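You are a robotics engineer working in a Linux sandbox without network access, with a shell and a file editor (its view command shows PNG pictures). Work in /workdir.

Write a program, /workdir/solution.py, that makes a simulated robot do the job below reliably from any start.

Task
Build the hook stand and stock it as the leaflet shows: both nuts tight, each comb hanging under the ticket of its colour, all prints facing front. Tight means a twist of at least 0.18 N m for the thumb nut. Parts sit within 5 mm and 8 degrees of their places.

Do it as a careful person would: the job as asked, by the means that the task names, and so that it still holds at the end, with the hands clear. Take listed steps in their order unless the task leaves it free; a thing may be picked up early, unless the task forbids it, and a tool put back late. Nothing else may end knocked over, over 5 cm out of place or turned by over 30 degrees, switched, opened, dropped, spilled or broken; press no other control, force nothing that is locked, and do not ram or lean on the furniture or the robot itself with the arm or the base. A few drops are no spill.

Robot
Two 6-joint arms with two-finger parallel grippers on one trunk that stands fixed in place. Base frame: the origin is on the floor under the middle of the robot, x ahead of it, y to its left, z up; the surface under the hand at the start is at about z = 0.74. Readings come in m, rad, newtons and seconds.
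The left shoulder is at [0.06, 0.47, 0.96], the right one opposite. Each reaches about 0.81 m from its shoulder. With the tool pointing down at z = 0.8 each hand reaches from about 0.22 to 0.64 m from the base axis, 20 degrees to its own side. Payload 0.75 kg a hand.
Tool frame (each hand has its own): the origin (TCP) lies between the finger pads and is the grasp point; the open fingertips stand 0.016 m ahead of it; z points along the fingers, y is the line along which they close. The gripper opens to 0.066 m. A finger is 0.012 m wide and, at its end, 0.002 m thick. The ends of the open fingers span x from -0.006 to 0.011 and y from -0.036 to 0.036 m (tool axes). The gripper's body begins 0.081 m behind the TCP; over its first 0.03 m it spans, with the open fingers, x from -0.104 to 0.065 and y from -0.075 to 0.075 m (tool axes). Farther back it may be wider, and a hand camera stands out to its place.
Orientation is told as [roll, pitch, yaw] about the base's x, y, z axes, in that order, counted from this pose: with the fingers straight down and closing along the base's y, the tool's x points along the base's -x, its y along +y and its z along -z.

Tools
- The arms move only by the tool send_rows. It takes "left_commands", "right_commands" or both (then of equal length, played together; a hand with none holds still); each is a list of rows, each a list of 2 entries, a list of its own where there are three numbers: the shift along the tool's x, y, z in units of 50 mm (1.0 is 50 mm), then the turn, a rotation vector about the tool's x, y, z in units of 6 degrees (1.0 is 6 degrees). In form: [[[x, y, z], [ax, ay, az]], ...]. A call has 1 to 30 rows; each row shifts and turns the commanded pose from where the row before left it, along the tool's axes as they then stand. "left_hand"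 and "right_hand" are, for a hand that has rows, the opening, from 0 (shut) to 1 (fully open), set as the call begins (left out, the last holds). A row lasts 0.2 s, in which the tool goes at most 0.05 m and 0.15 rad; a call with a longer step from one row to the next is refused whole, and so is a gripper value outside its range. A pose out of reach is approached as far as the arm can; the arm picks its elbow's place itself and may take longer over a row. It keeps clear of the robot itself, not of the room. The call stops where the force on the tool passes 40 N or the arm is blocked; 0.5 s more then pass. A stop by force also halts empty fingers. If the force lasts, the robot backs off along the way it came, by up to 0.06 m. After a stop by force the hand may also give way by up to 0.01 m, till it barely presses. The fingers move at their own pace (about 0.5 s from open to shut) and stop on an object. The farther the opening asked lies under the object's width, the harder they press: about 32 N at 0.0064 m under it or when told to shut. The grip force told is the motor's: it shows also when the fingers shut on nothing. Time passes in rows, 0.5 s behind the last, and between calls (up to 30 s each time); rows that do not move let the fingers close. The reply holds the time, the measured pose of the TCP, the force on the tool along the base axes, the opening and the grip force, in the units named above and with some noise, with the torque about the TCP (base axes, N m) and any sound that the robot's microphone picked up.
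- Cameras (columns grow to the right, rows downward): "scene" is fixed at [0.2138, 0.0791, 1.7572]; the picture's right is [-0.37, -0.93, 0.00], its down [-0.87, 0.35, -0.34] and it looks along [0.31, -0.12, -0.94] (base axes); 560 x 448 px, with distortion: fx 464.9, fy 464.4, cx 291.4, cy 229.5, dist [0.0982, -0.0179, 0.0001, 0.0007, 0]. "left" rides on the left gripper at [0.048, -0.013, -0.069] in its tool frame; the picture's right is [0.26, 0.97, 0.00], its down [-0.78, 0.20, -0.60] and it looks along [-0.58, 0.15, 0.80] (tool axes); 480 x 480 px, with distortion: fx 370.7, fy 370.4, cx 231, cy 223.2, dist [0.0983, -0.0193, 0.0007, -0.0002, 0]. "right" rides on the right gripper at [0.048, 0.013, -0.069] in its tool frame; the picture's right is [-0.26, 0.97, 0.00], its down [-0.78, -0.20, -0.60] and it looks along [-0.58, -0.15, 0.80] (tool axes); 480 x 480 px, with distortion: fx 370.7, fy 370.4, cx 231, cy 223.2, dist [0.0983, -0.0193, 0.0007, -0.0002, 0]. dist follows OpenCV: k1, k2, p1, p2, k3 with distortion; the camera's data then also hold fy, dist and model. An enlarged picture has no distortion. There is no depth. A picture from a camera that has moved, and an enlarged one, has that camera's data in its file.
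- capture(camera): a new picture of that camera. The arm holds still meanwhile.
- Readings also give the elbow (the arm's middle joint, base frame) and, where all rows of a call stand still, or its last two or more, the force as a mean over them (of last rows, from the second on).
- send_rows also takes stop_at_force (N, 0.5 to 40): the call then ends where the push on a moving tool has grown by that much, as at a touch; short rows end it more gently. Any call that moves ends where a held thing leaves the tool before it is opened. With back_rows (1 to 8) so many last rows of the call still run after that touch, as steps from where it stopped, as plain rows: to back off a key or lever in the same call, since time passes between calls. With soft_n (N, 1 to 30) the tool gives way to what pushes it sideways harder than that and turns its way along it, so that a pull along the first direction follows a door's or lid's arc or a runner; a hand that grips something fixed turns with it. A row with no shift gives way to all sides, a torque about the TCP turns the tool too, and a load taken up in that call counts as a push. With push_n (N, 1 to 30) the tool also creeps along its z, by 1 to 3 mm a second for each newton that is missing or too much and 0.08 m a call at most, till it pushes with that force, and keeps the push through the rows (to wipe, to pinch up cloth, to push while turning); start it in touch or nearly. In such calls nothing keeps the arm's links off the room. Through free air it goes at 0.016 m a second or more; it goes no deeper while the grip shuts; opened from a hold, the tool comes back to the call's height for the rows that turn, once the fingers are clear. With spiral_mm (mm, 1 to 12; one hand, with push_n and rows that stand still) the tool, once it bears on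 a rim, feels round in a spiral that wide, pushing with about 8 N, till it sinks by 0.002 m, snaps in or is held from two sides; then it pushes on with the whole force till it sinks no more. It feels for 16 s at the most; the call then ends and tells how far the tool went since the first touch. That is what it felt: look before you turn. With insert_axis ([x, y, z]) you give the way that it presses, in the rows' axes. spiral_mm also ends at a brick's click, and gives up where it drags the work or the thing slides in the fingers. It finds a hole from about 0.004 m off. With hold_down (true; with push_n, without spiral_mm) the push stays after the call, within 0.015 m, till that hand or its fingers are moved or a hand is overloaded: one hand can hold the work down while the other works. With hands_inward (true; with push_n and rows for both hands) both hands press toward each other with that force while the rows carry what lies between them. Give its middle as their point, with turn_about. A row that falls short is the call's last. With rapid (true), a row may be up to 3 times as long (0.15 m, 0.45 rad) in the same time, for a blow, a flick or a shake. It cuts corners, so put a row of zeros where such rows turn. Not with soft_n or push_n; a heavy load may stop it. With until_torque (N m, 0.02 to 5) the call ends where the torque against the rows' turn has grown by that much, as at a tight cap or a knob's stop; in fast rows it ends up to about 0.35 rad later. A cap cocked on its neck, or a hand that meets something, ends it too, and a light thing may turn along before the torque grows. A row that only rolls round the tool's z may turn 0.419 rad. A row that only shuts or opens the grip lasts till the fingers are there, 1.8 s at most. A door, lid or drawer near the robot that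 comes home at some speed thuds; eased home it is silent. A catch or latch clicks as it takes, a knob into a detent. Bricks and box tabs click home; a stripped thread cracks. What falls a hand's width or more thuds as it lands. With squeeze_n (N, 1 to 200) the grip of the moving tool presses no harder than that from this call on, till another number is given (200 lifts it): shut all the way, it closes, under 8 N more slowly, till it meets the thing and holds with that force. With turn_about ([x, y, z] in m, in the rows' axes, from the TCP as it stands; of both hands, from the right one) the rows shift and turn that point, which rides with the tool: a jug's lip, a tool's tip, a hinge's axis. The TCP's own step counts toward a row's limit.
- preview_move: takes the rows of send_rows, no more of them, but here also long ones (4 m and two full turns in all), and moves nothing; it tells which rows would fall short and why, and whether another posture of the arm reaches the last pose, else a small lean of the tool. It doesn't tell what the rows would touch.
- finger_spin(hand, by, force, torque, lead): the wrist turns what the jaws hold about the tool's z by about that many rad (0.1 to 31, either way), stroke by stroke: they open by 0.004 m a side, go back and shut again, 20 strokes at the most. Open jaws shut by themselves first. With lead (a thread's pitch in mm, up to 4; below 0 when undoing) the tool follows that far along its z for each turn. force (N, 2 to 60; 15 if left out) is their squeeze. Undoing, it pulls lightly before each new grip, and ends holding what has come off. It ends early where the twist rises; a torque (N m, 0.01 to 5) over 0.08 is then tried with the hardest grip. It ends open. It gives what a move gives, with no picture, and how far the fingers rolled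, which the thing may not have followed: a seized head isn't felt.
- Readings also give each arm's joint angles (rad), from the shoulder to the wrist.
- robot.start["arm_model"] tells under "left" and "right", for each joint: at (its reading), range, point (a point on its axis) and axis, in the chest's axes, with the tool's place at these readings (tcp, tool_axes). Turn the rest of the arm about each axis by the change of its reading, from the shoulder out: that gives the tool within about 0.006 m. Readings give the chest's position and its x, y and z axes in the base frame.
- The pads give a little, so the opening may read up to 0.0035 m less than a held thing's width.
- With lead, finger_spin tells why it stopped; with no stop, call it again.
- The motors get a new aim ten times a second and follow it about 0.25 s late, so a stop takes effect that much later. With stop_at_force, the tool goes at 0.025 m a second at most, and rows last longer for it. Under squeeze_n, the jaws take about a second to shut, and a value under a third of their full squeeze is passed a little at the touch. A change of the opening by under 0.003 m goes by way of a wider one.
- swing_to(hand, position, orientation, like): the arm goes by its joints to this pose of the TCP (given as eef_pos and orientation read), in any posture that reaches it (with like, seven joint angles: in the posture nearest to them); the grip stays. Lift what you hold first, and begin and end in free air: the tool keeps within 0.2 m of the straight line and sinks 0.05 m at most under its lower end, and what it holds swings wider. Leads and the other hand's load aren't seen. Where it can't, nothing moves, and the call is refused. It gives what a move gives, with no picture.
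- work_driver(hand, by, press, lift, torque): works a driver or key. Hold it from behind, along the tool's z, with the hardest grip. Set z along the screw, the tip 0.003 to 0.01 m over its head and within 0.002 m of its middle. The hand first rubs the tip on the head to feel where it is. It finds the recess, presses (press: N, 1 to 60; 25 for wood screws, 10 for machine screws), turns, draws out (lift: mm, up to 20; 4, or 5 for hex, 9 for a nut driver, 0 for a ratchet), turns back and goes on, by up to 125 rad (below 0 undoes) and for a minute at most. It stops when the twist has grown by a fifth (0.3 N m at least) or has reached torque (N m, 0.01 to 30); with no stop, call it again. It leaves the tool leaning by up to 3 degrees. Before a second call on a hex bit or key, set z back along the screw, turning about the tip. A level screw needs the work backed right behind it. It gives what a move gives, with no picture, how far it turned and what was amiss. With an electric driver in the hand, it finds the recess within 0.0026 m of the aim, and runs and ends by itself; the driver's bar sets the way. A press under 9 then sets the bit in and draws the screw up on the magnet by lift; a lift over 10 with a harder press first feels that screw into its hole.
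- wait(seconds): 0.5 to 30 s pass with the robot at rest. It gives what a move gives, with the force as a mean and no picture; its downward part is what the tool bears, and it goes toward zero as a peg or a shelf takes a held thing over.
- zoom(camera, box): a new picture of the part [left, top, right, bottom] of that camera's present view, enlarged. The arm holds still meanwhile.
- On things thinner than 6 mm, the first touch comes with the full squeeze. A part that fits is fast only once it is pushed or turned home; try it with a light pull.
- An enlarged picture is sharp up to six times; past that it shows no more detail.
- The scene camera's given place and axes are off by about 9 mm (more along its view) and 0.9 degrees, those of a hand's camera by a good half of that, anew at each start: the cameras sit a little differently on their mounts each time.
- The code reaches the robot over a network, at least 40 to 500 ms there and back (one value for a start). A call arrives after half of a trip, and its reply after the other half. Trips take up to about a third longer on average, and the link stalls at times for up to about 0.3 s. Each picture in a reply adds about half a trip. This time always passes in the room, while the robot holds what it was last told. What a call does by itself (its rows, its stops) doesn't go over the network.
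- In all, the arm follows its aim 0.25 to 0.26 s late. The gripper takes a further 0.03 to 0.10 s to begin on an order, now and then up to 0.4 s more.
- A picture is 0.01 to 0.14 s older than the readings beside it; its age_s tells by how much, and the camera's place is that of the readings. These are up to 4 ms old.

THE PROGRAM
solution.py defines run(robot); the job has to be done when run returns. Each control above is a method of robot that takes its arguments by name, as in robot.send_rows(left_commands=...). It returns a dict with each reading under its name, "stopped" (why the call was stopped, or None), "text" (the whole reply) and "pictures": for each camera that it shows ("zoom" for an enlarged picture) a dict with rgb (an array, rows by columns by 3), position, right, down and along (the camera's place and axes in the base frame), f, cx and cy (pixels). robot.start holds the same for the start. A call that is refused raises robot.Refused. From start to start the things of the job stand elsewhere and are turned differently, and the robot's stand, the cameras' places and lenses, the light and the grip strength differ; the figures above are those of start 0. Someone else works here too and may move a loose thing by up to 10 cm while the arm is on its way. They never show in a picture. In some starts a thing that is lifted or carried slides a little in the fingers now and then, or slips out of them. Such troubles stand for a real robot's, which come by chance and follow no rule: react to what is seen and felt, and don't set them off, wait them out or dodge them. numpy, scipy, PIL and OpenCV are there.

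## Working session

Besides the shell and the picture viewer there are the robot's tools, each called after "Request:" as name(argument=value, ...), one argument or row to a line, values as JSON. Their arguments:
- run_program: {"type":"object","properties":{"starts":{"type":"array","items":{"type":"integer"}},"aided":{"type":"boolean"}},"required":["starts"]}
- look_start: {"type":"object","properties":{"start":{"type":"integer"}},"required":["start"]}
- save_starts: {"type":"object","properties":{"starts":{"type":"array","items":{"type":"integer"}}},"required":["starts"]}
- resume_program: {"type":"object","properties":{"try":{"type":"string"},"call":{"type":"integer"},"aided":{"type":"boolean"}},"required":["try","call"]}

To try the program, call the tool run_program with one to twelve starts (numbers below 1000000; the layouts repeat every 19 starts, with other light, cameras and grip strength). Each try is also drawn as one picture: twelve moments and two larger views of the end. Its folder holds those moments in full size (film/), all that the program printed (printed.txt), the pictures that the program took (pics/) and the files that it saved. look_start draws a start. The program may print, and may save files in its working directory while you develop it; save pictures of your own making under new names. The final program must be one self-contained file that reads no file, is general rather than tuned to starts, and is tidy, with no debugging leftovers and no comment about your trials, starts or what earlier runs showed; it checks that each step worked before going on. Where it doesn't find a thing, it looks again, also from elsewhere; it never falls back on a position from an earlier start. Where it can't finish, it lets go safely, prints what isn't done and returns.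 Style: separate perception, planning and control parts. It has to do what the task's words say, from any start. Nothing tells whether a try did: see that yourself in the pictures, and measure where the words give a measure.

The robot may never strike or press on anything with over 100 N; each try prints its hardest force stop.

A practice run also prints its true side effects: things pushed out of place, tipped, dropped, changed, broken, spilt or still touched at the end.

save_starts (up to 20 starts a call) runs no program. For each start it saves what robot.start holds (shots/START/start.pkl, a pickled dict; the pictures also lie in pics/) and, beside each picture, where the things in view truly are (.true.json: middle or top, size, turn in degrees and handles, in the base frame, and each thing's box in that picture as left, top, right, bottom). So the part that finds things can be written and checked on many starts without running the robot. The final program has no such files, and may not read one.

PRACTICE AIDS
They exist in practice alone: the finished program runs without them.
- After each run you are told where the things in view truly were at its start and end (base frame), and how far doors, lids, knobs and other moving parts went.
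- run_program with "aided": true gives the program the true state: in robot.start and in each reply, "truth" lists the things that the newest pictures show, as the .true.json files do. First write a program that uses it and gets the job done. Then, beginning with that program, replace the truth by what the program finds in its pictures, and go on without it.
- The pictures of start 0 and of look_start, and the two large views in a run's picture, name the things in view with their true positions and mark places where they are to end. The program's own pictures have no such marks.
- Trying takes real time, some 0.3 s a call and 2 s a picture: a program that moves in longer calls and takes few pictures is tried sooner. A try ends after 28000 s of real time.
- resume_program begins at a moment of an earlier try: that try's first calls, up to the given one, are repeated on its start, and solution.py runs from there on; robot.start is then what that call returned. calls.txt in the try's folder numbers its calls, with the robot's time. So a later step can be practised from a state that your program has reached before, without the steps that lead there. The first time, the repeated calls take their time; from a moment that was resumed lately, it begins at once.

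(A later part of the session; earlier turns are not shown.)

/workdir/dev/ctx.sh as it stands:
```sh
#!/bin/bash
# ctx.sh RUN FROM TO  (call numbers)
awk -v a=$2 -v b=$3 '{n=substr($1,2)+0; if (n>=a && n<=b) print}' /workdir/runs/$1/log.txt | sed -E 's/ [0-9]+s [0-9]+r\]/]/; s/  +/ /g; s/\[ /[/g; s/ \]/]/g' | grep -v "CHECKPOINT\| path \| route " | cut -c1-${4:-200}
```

View /workdir/pics/a.png

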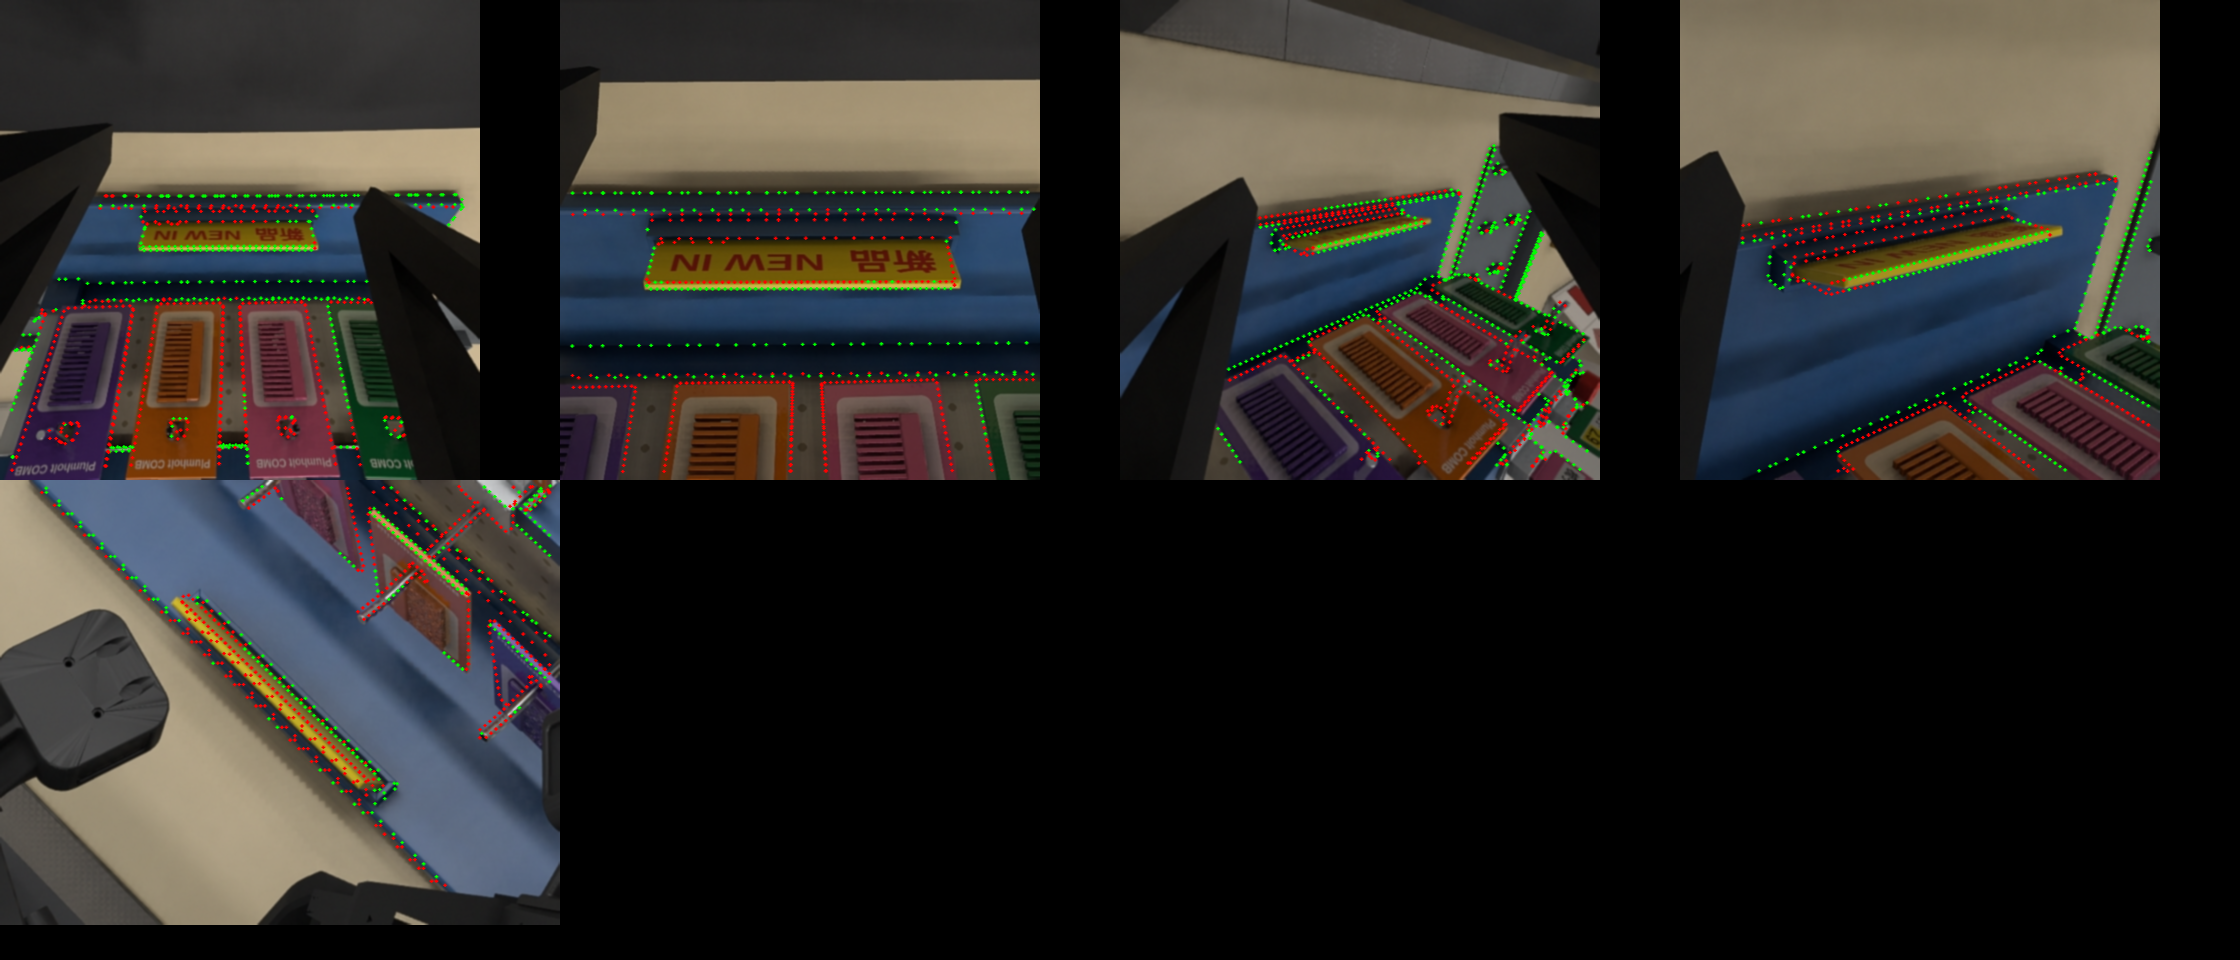

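```bash
cd /workdir; for r in 035_start22 035_start28 031_start26 031_start27 031_start31; do echo $r; awk '/CARRY .*ticket/{f=1} f' runs/$r/log.txt | grep -E "truth .*(ticket|display hook)|done; misfit|width .* force 0\.[0-9]$" | sed -E 's/ [0-9]+s [0-9]+r\]/]/; s/  +/ /g' | awk '/width/{p=1} p{print} /done/{p=0}' | grep -B3 "done" | grep -v "^--" | cut -c1-90 | tr '\n' ';' | cut -c1-1500; echo; done; dev/ctx.sh 035_start22 545 622 200 | grep -v "step err" | tail -40
```

```text
035_start22
[1173] width 20.8 -> 20.5 force 0.2;[1177] done; misfit [1.2 3.3] True;[1220] width 20.8 -> 20.8 force 0.1;[1221] truth display hook [ 390. -120. 902.] -91.0 2 moved 2;[1224] done; misfit [1.2 3.8] True;[1285] width 20.8 -> 20.5 force 0.0;[1289] done; misfit [1.8 4.5] True;[1347] width 20.8 -> 20.7 force 0.2;[1351] done; misfit [1.4 3.3] True;[1392] width 20.8 -> 21.0 force 0.1;[1396] done; misfit [0.9 1.9] True;[1438] width 22.0 -> 21.8 force 0.1;[1443] done; misfit [ 5.6 14.3] True;[1500] width 20.3 -> 20.5 force 0.1;[1504] done; misfit [0.7 1.4] True;[1564] width 20.8 -> 20.8 force 0.0;[1568] done; misfit [0.8 0.7] True;

035_start28
[966] width 20.8 -> 20.7 force 0.0;[970] done; misfit [0.8 1.6] True;[1009] width 20.8 -> 21.1 force 0.2;[1013] done; misfit [0.7 1.2] True;[1051] width 20.8 -> 20.9 force 0.1;[1055] done; misfit [0.4 0.2] True;[1088] width 20.8 -> 21.0 force 0.1;[1092] done; misfit [0.9 2.7] True;[1141] width 22.0 -> 21.9 force 0.0;[1146] done; misfit [11.9 5.6] False;[1260] width 22.0 -> 21.9 force 0.1;[1265] done; misfit [7.7 6. ] False;

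031_start26
[1184] truth display hook [402. -33. 902.] -91.0 2 moved 2;[1185] truth display hook [ 401. -100. 902.] -91.0 2 moved 2;[1190] width 20.8 -> 20.7 force 0.1;[1194] done; misfit [0.5 0.7] True;[1237] width 20.8 -> 20.6 force 0.1;[1241] done; misfit [0.6 1.7] True;[1275] width 20.8 -> 20.7 force 0.0;[1279] done; misfit [0.4 1.1] True;[1312] width 20.8 -> 20.8 force 0.0;[1316] done; misfit [1.5 4.2] True;[1362] width 22.0 -> 22.0 force 0.0;[1366] done; misfit [ 4.7 11.5] True;[1436] width 20.3 -> 20.3 force 0.0;[1440] done; misfit [1. 0.8] True;

031_start27
[1099] truth display hook [384. 40. 902.] -90.0 2 moved 2;[1099] truth orange ticket [418. 40. 933.] -90.0 4 moved 2;[1099] width 20.8 -> 21.0 force 0.1;[1103] done; misfit [0.7 1.8] True;[1140] width 20.8 -> 21.2 force 0.0;[1144] done; misfit [0.7 1.2] True;[1183] width 20.8 -> 21.0 force 0.2;[1187] done; misfit [1.6 4.2] True;[1240] width 22.0 -> 22.0 force 0.0;[1244] done; misfit [ 6.2 17.1] True;

031_start31
[1173] width 20.8 -> 20.8 force 0.1;[1177] done; misfit [1. 2.3] True;[1207] width 20.8 -> 20.6 force 0.0;[1211] done; misfit [0.5 0.1] True;[1251] width 20.8 -> 21.0 force 0.0;[1255] done; misfit [0.5 0.5] True;[1291] width 20.8 -> 20.9 force 0.0;[1295] done; misfit [0.6 1.6] True;[1342] width 22.0 -> 21.8 force 0.0;[1346] done; misfit [ 4.5 11.8] True;

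[546] look80 x1.0 198_zoom:0.57/183 199_zoom:0.72/745 200_right:0.73/737 201_left:0.69/639 | nut:0.81/80 upright:0.71/66 | left hand [0.5 -1. -0.9 0.4 -0. -0.1]; right hand [-0.7 -2.4 -0.6 0.3 0.1 -0.
[546] watch: s 25.0 off [0.7 -0.5 0.1] turn 2.7 spread [2.7 3.8 4.4 6.7 6.6 15.4]
[553] look81 x1.0 202_zoom:0.60/246 203_zoom:0.72/729 204_left:0.65/602 | nut:0.73/85 upright:0.73/46 | left hand [-0.1 0.5 -0.4 0.1 0. 0.]; right hand [0.1 -0. -0.2 0. 0. 0.]; nut [-0.3 0.1 0.2 -0. -
[553] watch: s 15.0 off [0.6 0.1 -0.] turn 0.7 spread [2.9 4.2 7.7 6.8 6.6 16.7]
[562] look82 x1.0 205_zoom:0.51/250 206_zoom:0.62/712 207_left:0.58/590 | nut:0.70/77 upright:0.82/45 | left hand [-0.6 -0.2 0.3 0. 0. 0.]; right hand [-0.1 0. 0.1 -0. -0. -0.]; nut [-0.2 0.1 0.2 0. -
[562] watch: s 11.3 off [0.4 -0.5 0.1] turn 1.8 spread [2.7 3.5 7.7 6.8 6.5 17.3]
[567] look83 x1.0 208_zoom:0.54/217 209_zoom:0.68/706 210_right:0.70/725 211_left:0.67/606 | nut:0.80/81 upright:0.77/54 | left hand [0.6 -0.1 -0.5 0.1 -0. -0.]; right hand [0.1 -0.2 -0.4 0.1 -0. -0.]
[567] watch: s 16.8 off [0.6 -0.6 0.1] turn 0.7 spread [2.8 3.7 7.6 6.7 6.4 16.8]
[571] look84 x1.0 212_zoom:0.56/213 213_zoom:0.67/710 214_left:0.66/609 | nut:0.76/74 upright:0.78/45 | left hand [-0.2 0.1 -0.1 0. 0. -0.]; right hand [-0.1 0.2 0.4 -0. 0. 0.]; nut [0.5 -0.1 -0.4 0.1
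[571] watch: s 15.3 off [-0.9 -0. 0.1] turn 0.9 spread [2.8 3.7 7.7 6.6 6.5 17.]
[580] look85 x1.0 215_zoom:0.57/251 216_zoom:0.66/705 217_left:0.65/572 | nut:0.68/75 upright:0.79/45 | left hand [-0.4 0.5 0.4 -0.1 -0.1 0.]; right hand [-0.1 -0.3 -0.3 0. -0. -0.]; nut [0.3 -0.2 -0.
[580] watch: s 13.0 off [0.7 -1. -0.] turn 1.0 spread [3.1 3.6 8.1 6.5 6.6 17.3]
[581] lookout [-181.3 -66.1 240.8] 1.6s
[586] look86 x1.0 218_zoom:0.57/214 219_zoom:0.70/826 220_right:0.78/732 221_left:0.67/597 | nut:0.84/85 upright:0.49/110 | left hand [0.7 -0.4 -0. 0.1 0.1 -0.]; right hand [-1.7 -1. 0.7 0.1 0.1 -0.];
[586] watch: s 19.3 off [1.7 -2.3 0.] turn 1.0 spread [3.8 2.2 5.3 5.9 6.6 10.]
[591] look87 x1.0 222_zoom:0.61/268 223_zoom:0.72/776 224_left:0.65/586 | nut:0.74/79 upright:0.75/85 | left hand [-0.4 0.2 0.2 0. -0. 0.]; right hand [-0.3 0.3 0.2 -0. -0. -0.]; nut [0.1 -0. -0.1 -0.
[591] watch: s 15.0 off [-1. -0.5 0.] turn 0.4 spread [3. 2.4 3.9 6.1 6.7 9.9]
[599] look88 x1.0 225_zoom:0.59/271 226_zoom:0.60/789 227_left:0.58/555 | nut:0.70/78 upright:0.66/67 | left hand [-0. -0.1 0.3 0. 0.1 0.]; right hand [-0.4 -0.2 0. -0. -0. 0.]; nut [0.2 -0.1 -0.3 0.1
[599] watch: s 13.3 off [-0.2 -0.7 -0.1] turn 1.3 spread [4. 2.5 7.9 6.3 7. 11.2]
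[604] look89 x1.0 228_zoom:0.58/227 229_zoom:0.73/797 230_right:0.78/716 231_left:0.68/588 | nut:0.83/84 upright:0.57/87 | left hand [0.3 -0.2 -0.7 -0. -0. -0.1]; right hand [0.4 0.2 -0.1 -0. -0. 0.];
[604] watch: s 19.5 off [2.3 -0.9 0.] turn 0.5 spread [4.4 2.4 5.4 5.9 6.6 9.8]
[609] look90 x1.0 232_zoom:0.58/259 233_zoom:0.72/808 234_left:0.66/577 | nut:0.80/79 upright:0.71/88 | left hand [-0.4 0.3 0.4 0. -0. 0.]; right hand [-0.5 -0.2 0. 0. -0. -0.]; nut [-0.2 0. 0.2 0.1 -
[609] watch: s 16.8 off [0.7 -0.6 -0.] turn 0.5 spread [3. 2.5 4. 6. 6.6 9.7]
[619] look91 x1.0 235_zoom:0.60/274 236_zoom:0.72/807 237_left:0.64/566 | nut:0.69/79 upright:0.76/86 | left hand [-0.2 0. 0.2 0. -0. -0.]; right hand [0.1 0. -0.2 0. -0. -0.]; nut [0. -0. -0. -0. 0.1
[619] watch: s 12.3 off [-0.2 -0.9 -0.1] turn 0.8 spread [3. 2.4 4. 6.3 6.8 10.2]
[620] TROUBLE Trouble('the nut does not go in') ['carry:2735', 'carry:2576', 'deliver:2559', 'insert:2488']
[622] search92 base 0.68 [387.1 -100.2 740. -0.5 0.3] 1.8s
```

```bash
cd /workdir; cat src/f_arm.py | sed -n 135,330p
```

```text
    """
    FULL_WIDTH = 0.066
    STILL = [[0.0, 0.0, 0.0], [0.0, 0.0, 0.0]]

    def __init__(self, robot, side):
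        self.robot, self.side, self.sign = robot, side, 1 if side == "left" else -1
        self.links = Links(robot.start["arm_model"][side], np.array(robot.start["chest position"]))
        self.calibration = Calibration(self.links)
        self.hand = Frame(f"{side} hand", np.eye(4), None, SHAPES[f"{side} hand"])
        self.fingers = [Frame(name, np.eye(4), self.hand, SHAPES[name]) for name in ("first finger", "second finger")]
        self.limbs = [Frame(name, np.eye(4), None, SHAPES[name]) for name in ("upper arm", "forearm")]
        self.joints = self.width = self.reply = self.held = self.dock = self.opening = None
        self.command = self.sense = self.lag = self.lag_variance = None
        self.read(robot.start)
        self.forget_command()
        self.told_mount = inv(self.links.tool(self.joints)) @ camera_pose(robot.start["pictures"][side])
        self.camera = Frame(f"{side} camera", self.told_mount, self.hand)

    @property
    def body(self):
        return self.limbs + [self.hand] + self.fingers

    @property
    def lead(self):
        return self.sense * self.links.slack(self.joints)

    def strain(self, T):
        return self.links.strain(self.calibration.true_joints(T))

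    @contextlib.contextmanager
    def imagined(self, T):
        """Lets the arm's frames stand for a while as if the open hand were at this pose."""
        real = self.joints, self.width
        self.joints, self.width = self.calibration.joints_for(T), self.FULL_WIDTH
        self.place_frames()
        try:
            yield
        finally:
            self.joints, self.width = real
            self.place_frames()

    def read(self, reply):
        """Takes the joint angles from a reply, made finer by the tool's pose that it tells."""
        roll, pitch, yaw = reply[f"{self.side}_orientation"]
        told = pose(reply[f"{self.side}_eef_pos"], about_z(yaw) @ about_y(pitch) @ rot([roll, 0, 0]) @ about_y(np.pi))
        self.width, self.reply = reply[f"{self.side}_width"], reply
        self.match(np.array(reply[f"{self.side}_joint angles"])[self.links.used] * self.links.signs, told, 8.0)

    def read_picture(self, picture):
        """Joints creep while they wait; a picture tells where they have got to."""
        self.match(self.joints, camera_pose(picture) @ inv(self.told_mount), 2.0)

    def match(self, joints, told, weight):
        weights = np.repeat([weight, 1.0], 3)
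        jacobian = self.links.jacobian(joints) * weights[:, None]
        error = twist_between(self.links.tool(joints), told) * weights
        self.joints = joints + np.linalg.solve(jacobian.T @ jacobian + 0.003 * weight * np.eye(6), jacobian.T @ error)
        self.place_frames()

    def place_frames(self):
        self.limbs[0].local, self.limbs[1].local, self.hand.local = self.calibration.chain(self.joints)
        for finger, sign in zip(self.fingers, (1, -1)):
            finger.local = pose((0, sign * self.width / 2, 0))

    def rows_to(self, aim, pace=1.0):
        """Rows that take the motors' command straight to these joint angles."""
        poses = [self.links.tool(joints) for joints in np.linspace(self.command, aim, 9)]
        shift, turn = np.max([gap_between(a, b) for a, b in zip(poses, poses[1:])], 0) * 8
        count = int(max(shift / 0.044, turn / 0.135) / pace) + 1
        poses = [self.links.tool(joints) for joints in np.linspace(self.command, aim, count + 1)]
        self.command = np.array(aim)
        steps = [inv(a) @ b for a, b in zip(poses, poses[1:])]
        return [[(step[:3, 3] / 0.05).tolist(), (rotvec(step[:3, :3]) / (6 * DEG)).tolist()] for step in steps]

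    def send(self, rows, width=None, **options):
        if width is not None:
            options[f"{self.side}_hand"] = float(np.clip(width / self.FULL_WIDTH, 0, 1))
        for first in range(0, len(rows), 30):
            self.read(self.robot.send_rows(**{f"{self.side}_commands": rows[first:first + 30]}, **options))
            if self.reply["stopped"]:
                self.forget_command()
                raise Trouble(f"the {self.side} arm was stopped: {self.reply['stopped']}")

    def forget_command(self):
        self.command, self.sense, self.lag, self.lag_variance = self.joints.copy(), np.zeros(6), np.zeros(6), 1e-4

    def learn_lag(self, turned):
        """A joint that has turned shows its lag, give or take its stickiness; one that has not only bounds it."""
        behind, slack, way = self.command - self.joints, self.links.slack(self.joints), np.linalg.norm(turned)
        sense = np.where(np.abs(self.sense) == 1, self.sense, np.sign(turned))
        shown = np.where(np.abs(turned) > 1.5e-3, behind - sense * slack, np.clip(self.lag, behind - slack, behind + slack))
        variance = self.lag_variance + 0.0006 ** 2 + (0.02 * way) ** 2
        gain = variance / (variance + 0.0025 ** 2 + (0.015 * way) ** 2)
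        self.lag, self.lag_variance = self.lag + gain * (shown - self.lag), (1 - gain) * variance

    def set_width(self, width, **options):
        self.send([self.STILL], width, **options)
        self.lag_variance += 0.002 ** 2

    def shut(self, squeeze=200):
        self.set_width(0.0, squeeze_n=squeeze)

    def roll(self, goal, step=0.41, **options):
        """Turns the last joint alone to this angle; tells whether a rise in the torque ended that early."""
        angle = goal - self.command[5]
        count = int(abs(angle) / step) + 1
        rows = [[[0.0, 0.0, 0.0], [0.0, 0.0, angle / count / (6 * DEG)]]] * count
        self.command[5], self.sense[5] = goal, np.sign(angle)
        try:
            self.send(rows, **options)
        except Trouble:
            if "torque" not in self.reply["stopped"]:
                raise
        return bool(self.reply["stopped"])

    def lead_for(self, joints, change):
        """The lead for a change that ends at this posture; a joint that is to stand still is given less of it."""
        self.sense = np.where(np.abs(change) > 1e-3, np.sign(change), self.sense / 2)
        return self.sense * self.links.slack(joints)

    def follow(self, path, pace=1.0, width=None):
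        """Goes through these postures; joints that turn back first take up their slack."""
        rows, start, last, lead = [], self.joints, self.joints, self.lead
        for joints in path:
            before, lead = lead, self.lead_for(joints, joints - last)
            if np.abs(lead - before).max() > 0.01 and np.abs(joints - last).max() > 0.01:
                rows += self.rows_to(last + self.lag + self.sense * self.links.slack(last))
            self.lag = self.lag * np.exp(-np.sum((joints - last) ** 2))
            rows += self.rows_to(joints + self.lag + lead, pace)
            last = joints
        self.send(rows + [self.STILL] * (len(rows) > 4), width)
        self.learn_lag(self.joints - start)

    def line(self, *poses):
        """Postures along straight lines from the hand's place through these poses."""
        path, last = [], self.hand.world
        for T in poses:
            twist = twist_between(last, T)
            count = int(max(np.linalg.norm(twist[:3]) / 0.02, np.linalg.norm(twist[3:]) / 0.1)) + 1
            path += [self.calibration.joints_for(twisted(last, twist * k / count)) for k in range(1, count + 1)]
            last = T
        path = np.array(path)
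        if self.links.strain(path).max() > 1.5 or np.abs(np.diff([self.joints, *path], axis=0)).max() > 0.8:
            raise Trouble(f"the {self.side} arm cannot go straight there")
        return path

    def step_to(self, T, point=PINCH, lean=0.5 * DEG):
        """A short move that puts a point of the hand right and leaves a slight lean as it is; gives the miss."""
        now, aim = self.hand.world, apply(T, point)
        turn = twist_between(now, T)[3:]
        rotation = rot(turn * (np.linalg.norm(turn) > lean)) @ now[:3, :3]
        self.follow(self.line(pose(aim - rotation @ point, rotation)), 0.5)
        return aim - apply(self.hand.world, point)

    def creep(self, poses, point=PINCH, lean=0.5 * DEG):
        """Steps through these poses, and gives up if the hand is held back."""
        lag, shortfalls = self.lag, 0
        for T in poses:
            way = unit(apply(T, point) - apply(self.hand.world, point))
            miss = self.step_to(T, point, lean)
            shortfalls = shortfalls + 1 if miss @ way > 5 * MM else 0
            if shortfalls > 1 or np.linalg.norm(miss) > 15 * MM:
                self.ease(lag)
                raise Trouble(f"something is in the way of the {self.side} hand")

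    def ease(self, lag):
        """Takes back the push that has built up since the command had this lag."""
        self.lag, self.sense = lag, self.sense / 2
        self.send(self.rows_to(self.joints + self.lead + lag))


def steer(aims):
    """Sends each arm's command toward its pose in one call; what the arms fall short by is left as a pull."""
    rows = {}
    for arm, T in aims.items():
        joints = arm.calibration.joints_for(T)
        lead = arm.lead_for(joints, joints - (arm.command - arm.lead - arm.lag))
        rows[arm] = arm.rows_to(joints + lead + arm.lag, 0.15)
    count = max(map(len, rows.values()))
    reply = arm.robot.send_rows(**{f"{arm.side}_commands": own + [arm.STILL] * (count - len(own))
                                   for arm, own in rows.items()})
    for arm in aims:
        arm.read(reply)
        if reply["stopped"]:
            arm.forget_command()
    return not reply["stopped"]
```

```bash
cd /workdir; dev/ctx.sh 035_start22 553 563 170 | grep -v look; dev/ctx.sh 035_start22 609 620 170 | grep -v look;  echo; dev/ctx.sh 035_start22 622 680 170 | grep -E "CARRY|watch|step err.* s |roll" | head -30; echo; dev/ctx.sh 035_start22 1438 1600 330 | grep -E "CARRY|look1|absent|search|done|truth" | cut -c1-330 | head -40
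```

```text
[553] watch: s 15.0 off [0.6 0.1 -0.] turn 0.7 spread [2.9 4.2 7.7 6.8 6.6 16.7]
[554] step err [-0.6 -1. 0.5] 0.2d lag [1.1 -18.8 17.5 3.2 -7.8 2.1] F [-11.3 12.3 -2.6] s 12.5 off [-0.5 -1. 0.]
[555] step err [0.1 -0.4 1.3] 0.2d lag [1.2 -19.3 19.7 3.2 -9.4 2.2] F [15. -19.2 4.5] s 10.8 off [0. -0.6 0.1]
[556] step err [-0.1 -0.2 3.1] 0.4d lag [1.2 -17.9 19.8 3.2 -9.6 2.2] F [14.4 -16.8 4.5] s 10.8 off [-0.1 -0.3 0.1]
[557] step err [0.2 -0.6 6.1] 0.8d lag [1.2 -16.6 22.4 3.2 -11.8 2.2] F [13.7 -15.9 6.7] s 10.8 off [0.3 -0.6 0.1]
[558] step err [1.7 -1.1 9.2] 1.3d lag [1.2 -12.1 21.6 2.6 -9.8 2.2] F [0.5 -0.2 15.2] s 11.0 off [1.8 -1.1 -0.1]
[562] watch: s 11.3 off [0.4 -0.5 0.1] turn 1.8 spread [2.7 3.5 7.7 6.8 6.5 17.3]
[563] step err [-0.6 0.6 -1.1] 0.2d lag [1.2 -16.4 12.9 1.9 -5.5 1.8] F [-12.8 15.4 -4.4] s 17.3 off [-0.5 0.5 -0.1]
[609] watch: s 16.8 off [0.7 -0.6 -0.] turn 0.5 spread [3. 2.5 4. 6. 6.6 9.7]
[610] step err [0.4 0.7 1.3] 0.2d lag [2.4 -15.7 14.6 0.5 -7.2 3.7] F [-7.6 9.2 -1.2] s 17.0 off [0.6 0.5 0.1]
[611] step err [-0.2 -0.3 2.7] 0.2d lag [2.5 -15.7 17.1 0.5 -9.6 3.8] F [-1.6 1.4 3.3] s 16.8 off [-0.1 -0.2 -0.1]
[612] step err [-0.5 -0.2 1.9] 0.1d lag [2.5 -15.7 18.3 0.5 -11. 3.8] F [-1.7 2. 0.1] s 12.5 off [-0.5 -0.2 0.1]
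[613] step err [1. -1.4 2.6] 0.4d lag [2.5 -20.6 20.9 0.5 -11.8 3.8] F [11.6 -13.2 11.6] s 12.3 off [0.9 -1.4 -0.1]
[614] step err [0.5 -1.2 6.] 1.0d lag [2.5 -18.8 23. 0.5 -12.7 3.8] F [13.3 -14.6 5.2] s 12.3 off [0.6 -1.1 0.]
[615] step err [-0.1 -0.1 8.5] 0.9d lag [2.4 -14.2 20.7 1. -12.3 3.8] F [-9. 8.2 7.9] s 11.8 off [0.1 -0.3 -0.]
[619] watch: s 12.3 off [-0.2 -0.9 -0.1] turn 0.8 spread [3. 2.4 4. 6.3 6.8 10.2]
[620] step err [-0.3 -0.1 -2.7] 0.2d lag [2.5 -16.2 16.4 0.5 -9.2 4.7] F [-12.2 14.7 -4.4] s 16.5 off [-0.4 -0.3 0.]
[620] TROUBLE Trouble('the nut does not go in') ['carry:2735', 'carry:2576', 'deliver:2559', 'insert:2488']

[627] watch: s 30.8 off [0.8 0.8 -0.] turn 0.4 spread [3.2 1.9 3.7 5.9 6.4 9.3]
[628] step err [0.4 0. 2.7] 0.6d lag [2.5 -15.7 13.4 0.5 -7.5 3.7] F [14.5 -15.8 2.9] s 26.8 off [0.6 0.2 -0.1]
[629] step err [0.1 0.1 -1.9] 0.4d lag [2.4 -17.5 14.8 0.6 -8.6 2.5] F [2.4 -2.1 4.7] s 17.5 off [0.2 0.1 0.1]
[630] step err [0.2 0.3 -0.2] 0.4d lag [2.4 -17.5 14.6 0.6 -8.5 2.5] F [2.1 -1.6 2.2] s 16.3 off [0.2 0.3 0.1]
[631] step err [0.6 -0.4 1.3] 0.2d lag [2.4 -17.5 15.3 0.6 -8.5 2.5] F [6.2 -7.3 3.4] s 15.8 off [0.7 -0.3 0.1]
[634] watch: s 15.5 off [0.3 -1.1 -0.1] turn 0.3 spread [3. 2.5 3.8 6.1 6.6 9.6]
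[635] step err [-0.1 -0.5 0.3] 0.4d lag [2.4 -18.1 16.7 0.6 -9.4 2.5] F [8.8 -11. 0.] s 14.8 off [-0.1 -0.8 0.]
[636] step err [-0.8 -0.4 0.4] 0.4d lag [2.4 -18.4 17.5 0.6 -10.4 2.5] F [13. -14.3 2.3] s 12.3 off [-0.8 -0.6 -0.1]
[637] step err [0.6 -0.7 2.8] 0.3d lag [2.5 -15. 18.1 0.6 -10.2 2.7] F [12.6 -15.2 7.4] s 12.0 off [0.4 -0.8 0.1]
[638] step err [0.6 -0.9 6.1] 0.6d lag [2.5 -14.2 21.4 0.6 -12.6 2.7] F [13.3 -14.6 5.3] s 12.0 off [0.7 -1.1 0.1]
[639] step err [1.5 -1.6 9.1] 1.2d lag [2.5 -10.8 22.5 0.6 -11.9 3.1] F [4. -4.4 18.6] s 12.0 off [1.7 -1.8 0.1]
[643] watch: s 12.5 off [0.2 -0.6 -0.1] turn 2.1 spread [3.8 2.4 8. 6.4 7. 10.9]
[644] step err [0.2 0.1 -1.1] 0.2d lag [2.4 -17.6 14.6 0.8 -7.7 0.5] F [-14.3 15.5 -3.8] s 18.5 off [0.2 -0.1 -0.1]
[648] watch: s 18.3 off [2.7 -2.5 -0.1] turn 0.8 spread [3. 2.1 3.7 5.9 6.6 9.5]
[649] step err [-0.1 0.6 0.3] 0.3d lag [2.3 -18.3 16.5 0.1 -10.7 3.5] F [15.3 -17.1 2.4] s 16.8 off [-0.1 0.6 0.1]
[650] step err [-0.5 0.6 -1.3] 0.4d lag [2.3 -16.5 11.5 0.1 -7.6 3.5] F [-3.2 4.4 0.5] s 13.3 off [-0.6 0.7 -0.]
[653] watch: s 13.3 off [-1. 0.1 0.1] turn 0.8 spread [3.1 2.4 3.9 6.1 6.7 9.6]
[654] step err [-0.4 -0.8 1.1] 0.1d lag [2.3 -17.2 14.2 0.1 -9.6 3.4] F [15. -17. 2.1] s 13.5 off [-0.6 -0.8 -0.1]
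[655] step err [0.1 -0.8 0.] 0.4d lag [2.5 -17.2 14. 0.1 -8.6 2.6] F [5.4 -7.3 -0.6] s 12.5 off [-0. -0.9 0.]
[656] step err [-0.3 -0.4 1.] 0.4d lag [2.5 -16.7 13.9 0.1 -8.5 2.6] F [14.8 -16.3 2.2] s 12.5 off [-0.3 -0.6 0.]
[657] step err [0. -0.7 2.8] 0.8d lag [2.5 -12.2 13.2 0.1 -7.4 2.6] F [12.2 -15.2 6.6] s 12.3 off [0. -0.8 0.1]
[658] step err [0.6 -1.4 6.1] 0.8d lag [2.5 -10. 14.1 0.3 -7.1 2.4] F [-11.7 13.7 3.1] s 12.3 off [0.7 -1.6 0.1]
[659] step err [1.7 -2. 9.2] 1.2d lag [2.5 -7. 15.8 -0.5 -6.6 2.4] F [7.9 -9.8 19.4] s 12.5 off [1.8 -2. -0.1]
[663] watch: s 11.0 off [0. 0.1 -0.] turn 1.5 spread [17. 6.2 7.9 6.6 9.7 11.4]
[664] step err [0.4 -0. -0.6] 0.1d lag [2.5 -17.2 14.1 -1.4 -8.2 3.3] F [-12.6 15.7 -4.6] s 17.5 off [0.4 -0. -0.1]
[669] watch: s 17.0 off [2.4 -2.2 0.1] turn 4.1 spread [3.4 3. 3. 5.9 6.4 17.2]
[670] step err [0.1 -1.8 0.1] 0.5d lag [2.1 -18.7 17.2 1.9 -7.8 4.5] F [16. -17.1 2.2] s 14.5 off [0.1 -1.8 0.1]
[673] watch: s 14.0 off [-1. -2.1 -0.] turn 0.9 spread [4.2 4. 8. 6.5 6.6 17.3]
[674] step err [-0.7 -0.1 0.2] 0.2d lag [2.5 -18.1 16.3 2.1 -7.8 3.2] F [15.7 -18.9 2.1] s 13.3 off [-0.7 -0.1 -0.1]
[675] step err [-0.8 0.2 -0.5] 0.3d lag [2.5 -18.4 16.3 2.1 -8.7 5.3] F [1. -1.3 3.6] s 9.8 off [-1. 0.2 0.]

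[1443] look191 x1.0 476_zoom:0.42/743 477_left:0.51/358 478_zoom:0.52/474 479_zoom:0.58/343 | sign:0.94/319 | left hand [-0. -1.2 2.6 0.2 0.1 0.3]; right hand [0.9 0.4 -1.5 0.1 -0.1 0.1]; sign [0.3 0.6 -0. 0. -2.7 -0.1]; base [0.1 0. -0.1 -0. 0.1 0.] 2.1s
[1443] done; misfit [5.6 14.3] True
[1444] search192 base 0.65 [386.4 -100.3 740.1 -0.9 0.] 1.4s
[1459] look193 x1.0 481_left:0.59/1491 482_zoom:0.57/1277 483_zoom:0.38/1264 484_zoom:0.53/623 485_right:0.51/1268 486_zoom:0.42/1295 487_zoom:0.43/1278 488_zoom:0.40/1095 489_zoom:0.43/1033 490_zoom:0.40/1299 | sign:0.98/420 purple ticket:0.65/240 orange ticket:0.83/376 pink ticket:0.77/380 green ticket:0.85/264 purple comb:0.6
[1461] CARRY pink comb right cost 0.56 width 2 open [20.3 20.3] from [375.5 -68.7 798.9 -1.1 2.4] to [382.8 -66.1 799.1 -1.1 1.3] depth 38 z [0.2 1.4 -9.9] [0.2 1.8 -9.8] xz -0.1 strain 0.00 0.00
[1463] look194 x1.0 491_right:0.43/1014 | pink comb:0.84/76 | right hand [0.5 -1.5 -0.3 0. 0.1 -0.]; pink comb [-0.8 -0.8 0. -0.6 0.3 0.]; base [0.8 -0.2 -0. -0. -0. 0.] 1.3s
[1467] look195 x1.0 492_right:0.44/799 | pink comb:0.67/91 | right hand [-0.5 -0.4 0.3 -0. 0.1 -0.]; pink comb [0.3 -0.4 0. -0.3 -0.2 0.3]; base [-0.5 -0.1 -0. -0. -0. 0.1] 1.3s
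[1471] truth green ticket [425. 15. 933.] -91.0 5 moved 2
[1472] truth pink comb [368. -52. 857.] -91.0 3 moved 4
[1473] truth pink comb [360. -53. 856.] -91.0 3 moved 8
[1474] truth pink comb [353. -52. 856.] -90.0 3 moved 7
[1475] truth pink comb [345. -52. 859.] -90.0 3 moved 9
[1476] truth pink comb [337. -52. 861.] -90.0 3 moved 8
[1477] truth pink comb [329. -52. 861.] -90.0 3 moved 8
[1478] truth pink comb [315. -52. 861.] -91.0 3 moved 14
[1479] truth pink comb [322. -52. 860.] -90.0 2 moved 7
[1485] look196 x1.0 493_zoom:0.33/509 494_zoom:0.48/876 495_left:0.76/1048 496_right:0.48/278 | pink comb:0.58/354 hook:0.61/223 | left hand [-0.4 -0.2 -0.1 0. -0.1 0.]; right hand [-1. 0. 0.7 -0.3 -0. 0.]; pink comb [1.3 0.1 1.4 -0.2 -0.3 0.1]; hook [-0.7 0.4 0. 0.5 2.5 0.1]; base [-0.6 -0.4 0.4 0. 0.1 -0.] 3.9s
[1486] truth pink comb [325. -51. 865.] -90.0 2 moved 6
[1487] truth pink comb [330. -51. 866.] -90.0 2 moved 5
[1488] truth pink comb [335. -51. 866.] -91.0 2 moved 5
[1489] truth pink comb [337. -51. 866.] -90.0 2 moved 2
[1492] look197 x1.0 497_zoom:0.47/353 498_zoom:0.54/878 499_right:0.51/327 | pink comb:0.64/276 hook:0.69/126 | left hand [0.1 -0.3 0.2 -0.1 0.2 0.]; right hand [-0.1 0.2 -0.1 0. -0.2 -0.]; pink comb [0.7 -0.5 -0.1 0.3 0.1 -0.1]; hook [0.2 0.1 0. -1.1 0. 0.]; base [0.1 0.4 -0.1 -0. -0. -0.1] 3.2s
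[1493] truth pink comb [339. -51. 866.] -91.0 2 moved 2
[1494] truth pink comb [341. -52. 866.] -91.0 2 moved 2
[1495] truth pink comb [344. -51. 865.] -91.0 2 moved 3
[1496] truth pink comb [352. -51. 861.] -91.0 2 moved 9
[1497] truth pink comb [360. -51. 861.] -91.0 2 moved 8
[1498] truth pink comb [369. -51. 860.] -91.0 2 moved 9
[1499] truth pink comb [373. -51. 859.] -91.0 2 moved 4
[1500] truth pink comb [375. -52. 854.] -91.0 2 moved 5
[1501] truth pink comb [377. -52. 854.] -91.0 2 moved 2
[1504] look198 x1.0 500_zoom:0.62/246 501_right:0.40/767 502_zoom:0.42/732 | pink comb:0.57/297 | left hand [-0.6 -0. -0.7 0.3 -0.2 -0.]; right hand [0.2 -0.4 0.3 0. 0.2 -0.5]; pink comb [0.3 -1.1 0. -1.1 -0.5 -0.7]; base [0.2 0. 0.1 0.1 0. 0.] 3.8s
[1504] done; misfit [0.7 1.4] True
[1505] search199 base 0.87 [385.8 -99.9 740. 179. 0.] 1.7s
[1508] search200 base 0.66 [386.3 -100.3 739.8 -0.9 0.2] 1.6s
[1522] CARRY pink ticket right cost 0.18 width 3 open [20.8 20.8] from [430.1 -68.5 911. -1.2 6.] to [429.9 -68.1 911. -1.7 1.5] depth 11 z [1.1 3.5 -9.3] [-0.1 3.5 -9.4] xz 0.4 strain 0.00 0.02
[1533] truth pink ticket [424. -52. 963.] -91.0 5 moved 30
[1534] truth pink ticket [427. -52. 962.] -91.0 2 moved 3
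[1536] truth pink ticket [429. -52. 963.] -91.0 2 moved 2
[1542] truth pink ticket [426. -54. 957.] -91.0 1 moved 7
```

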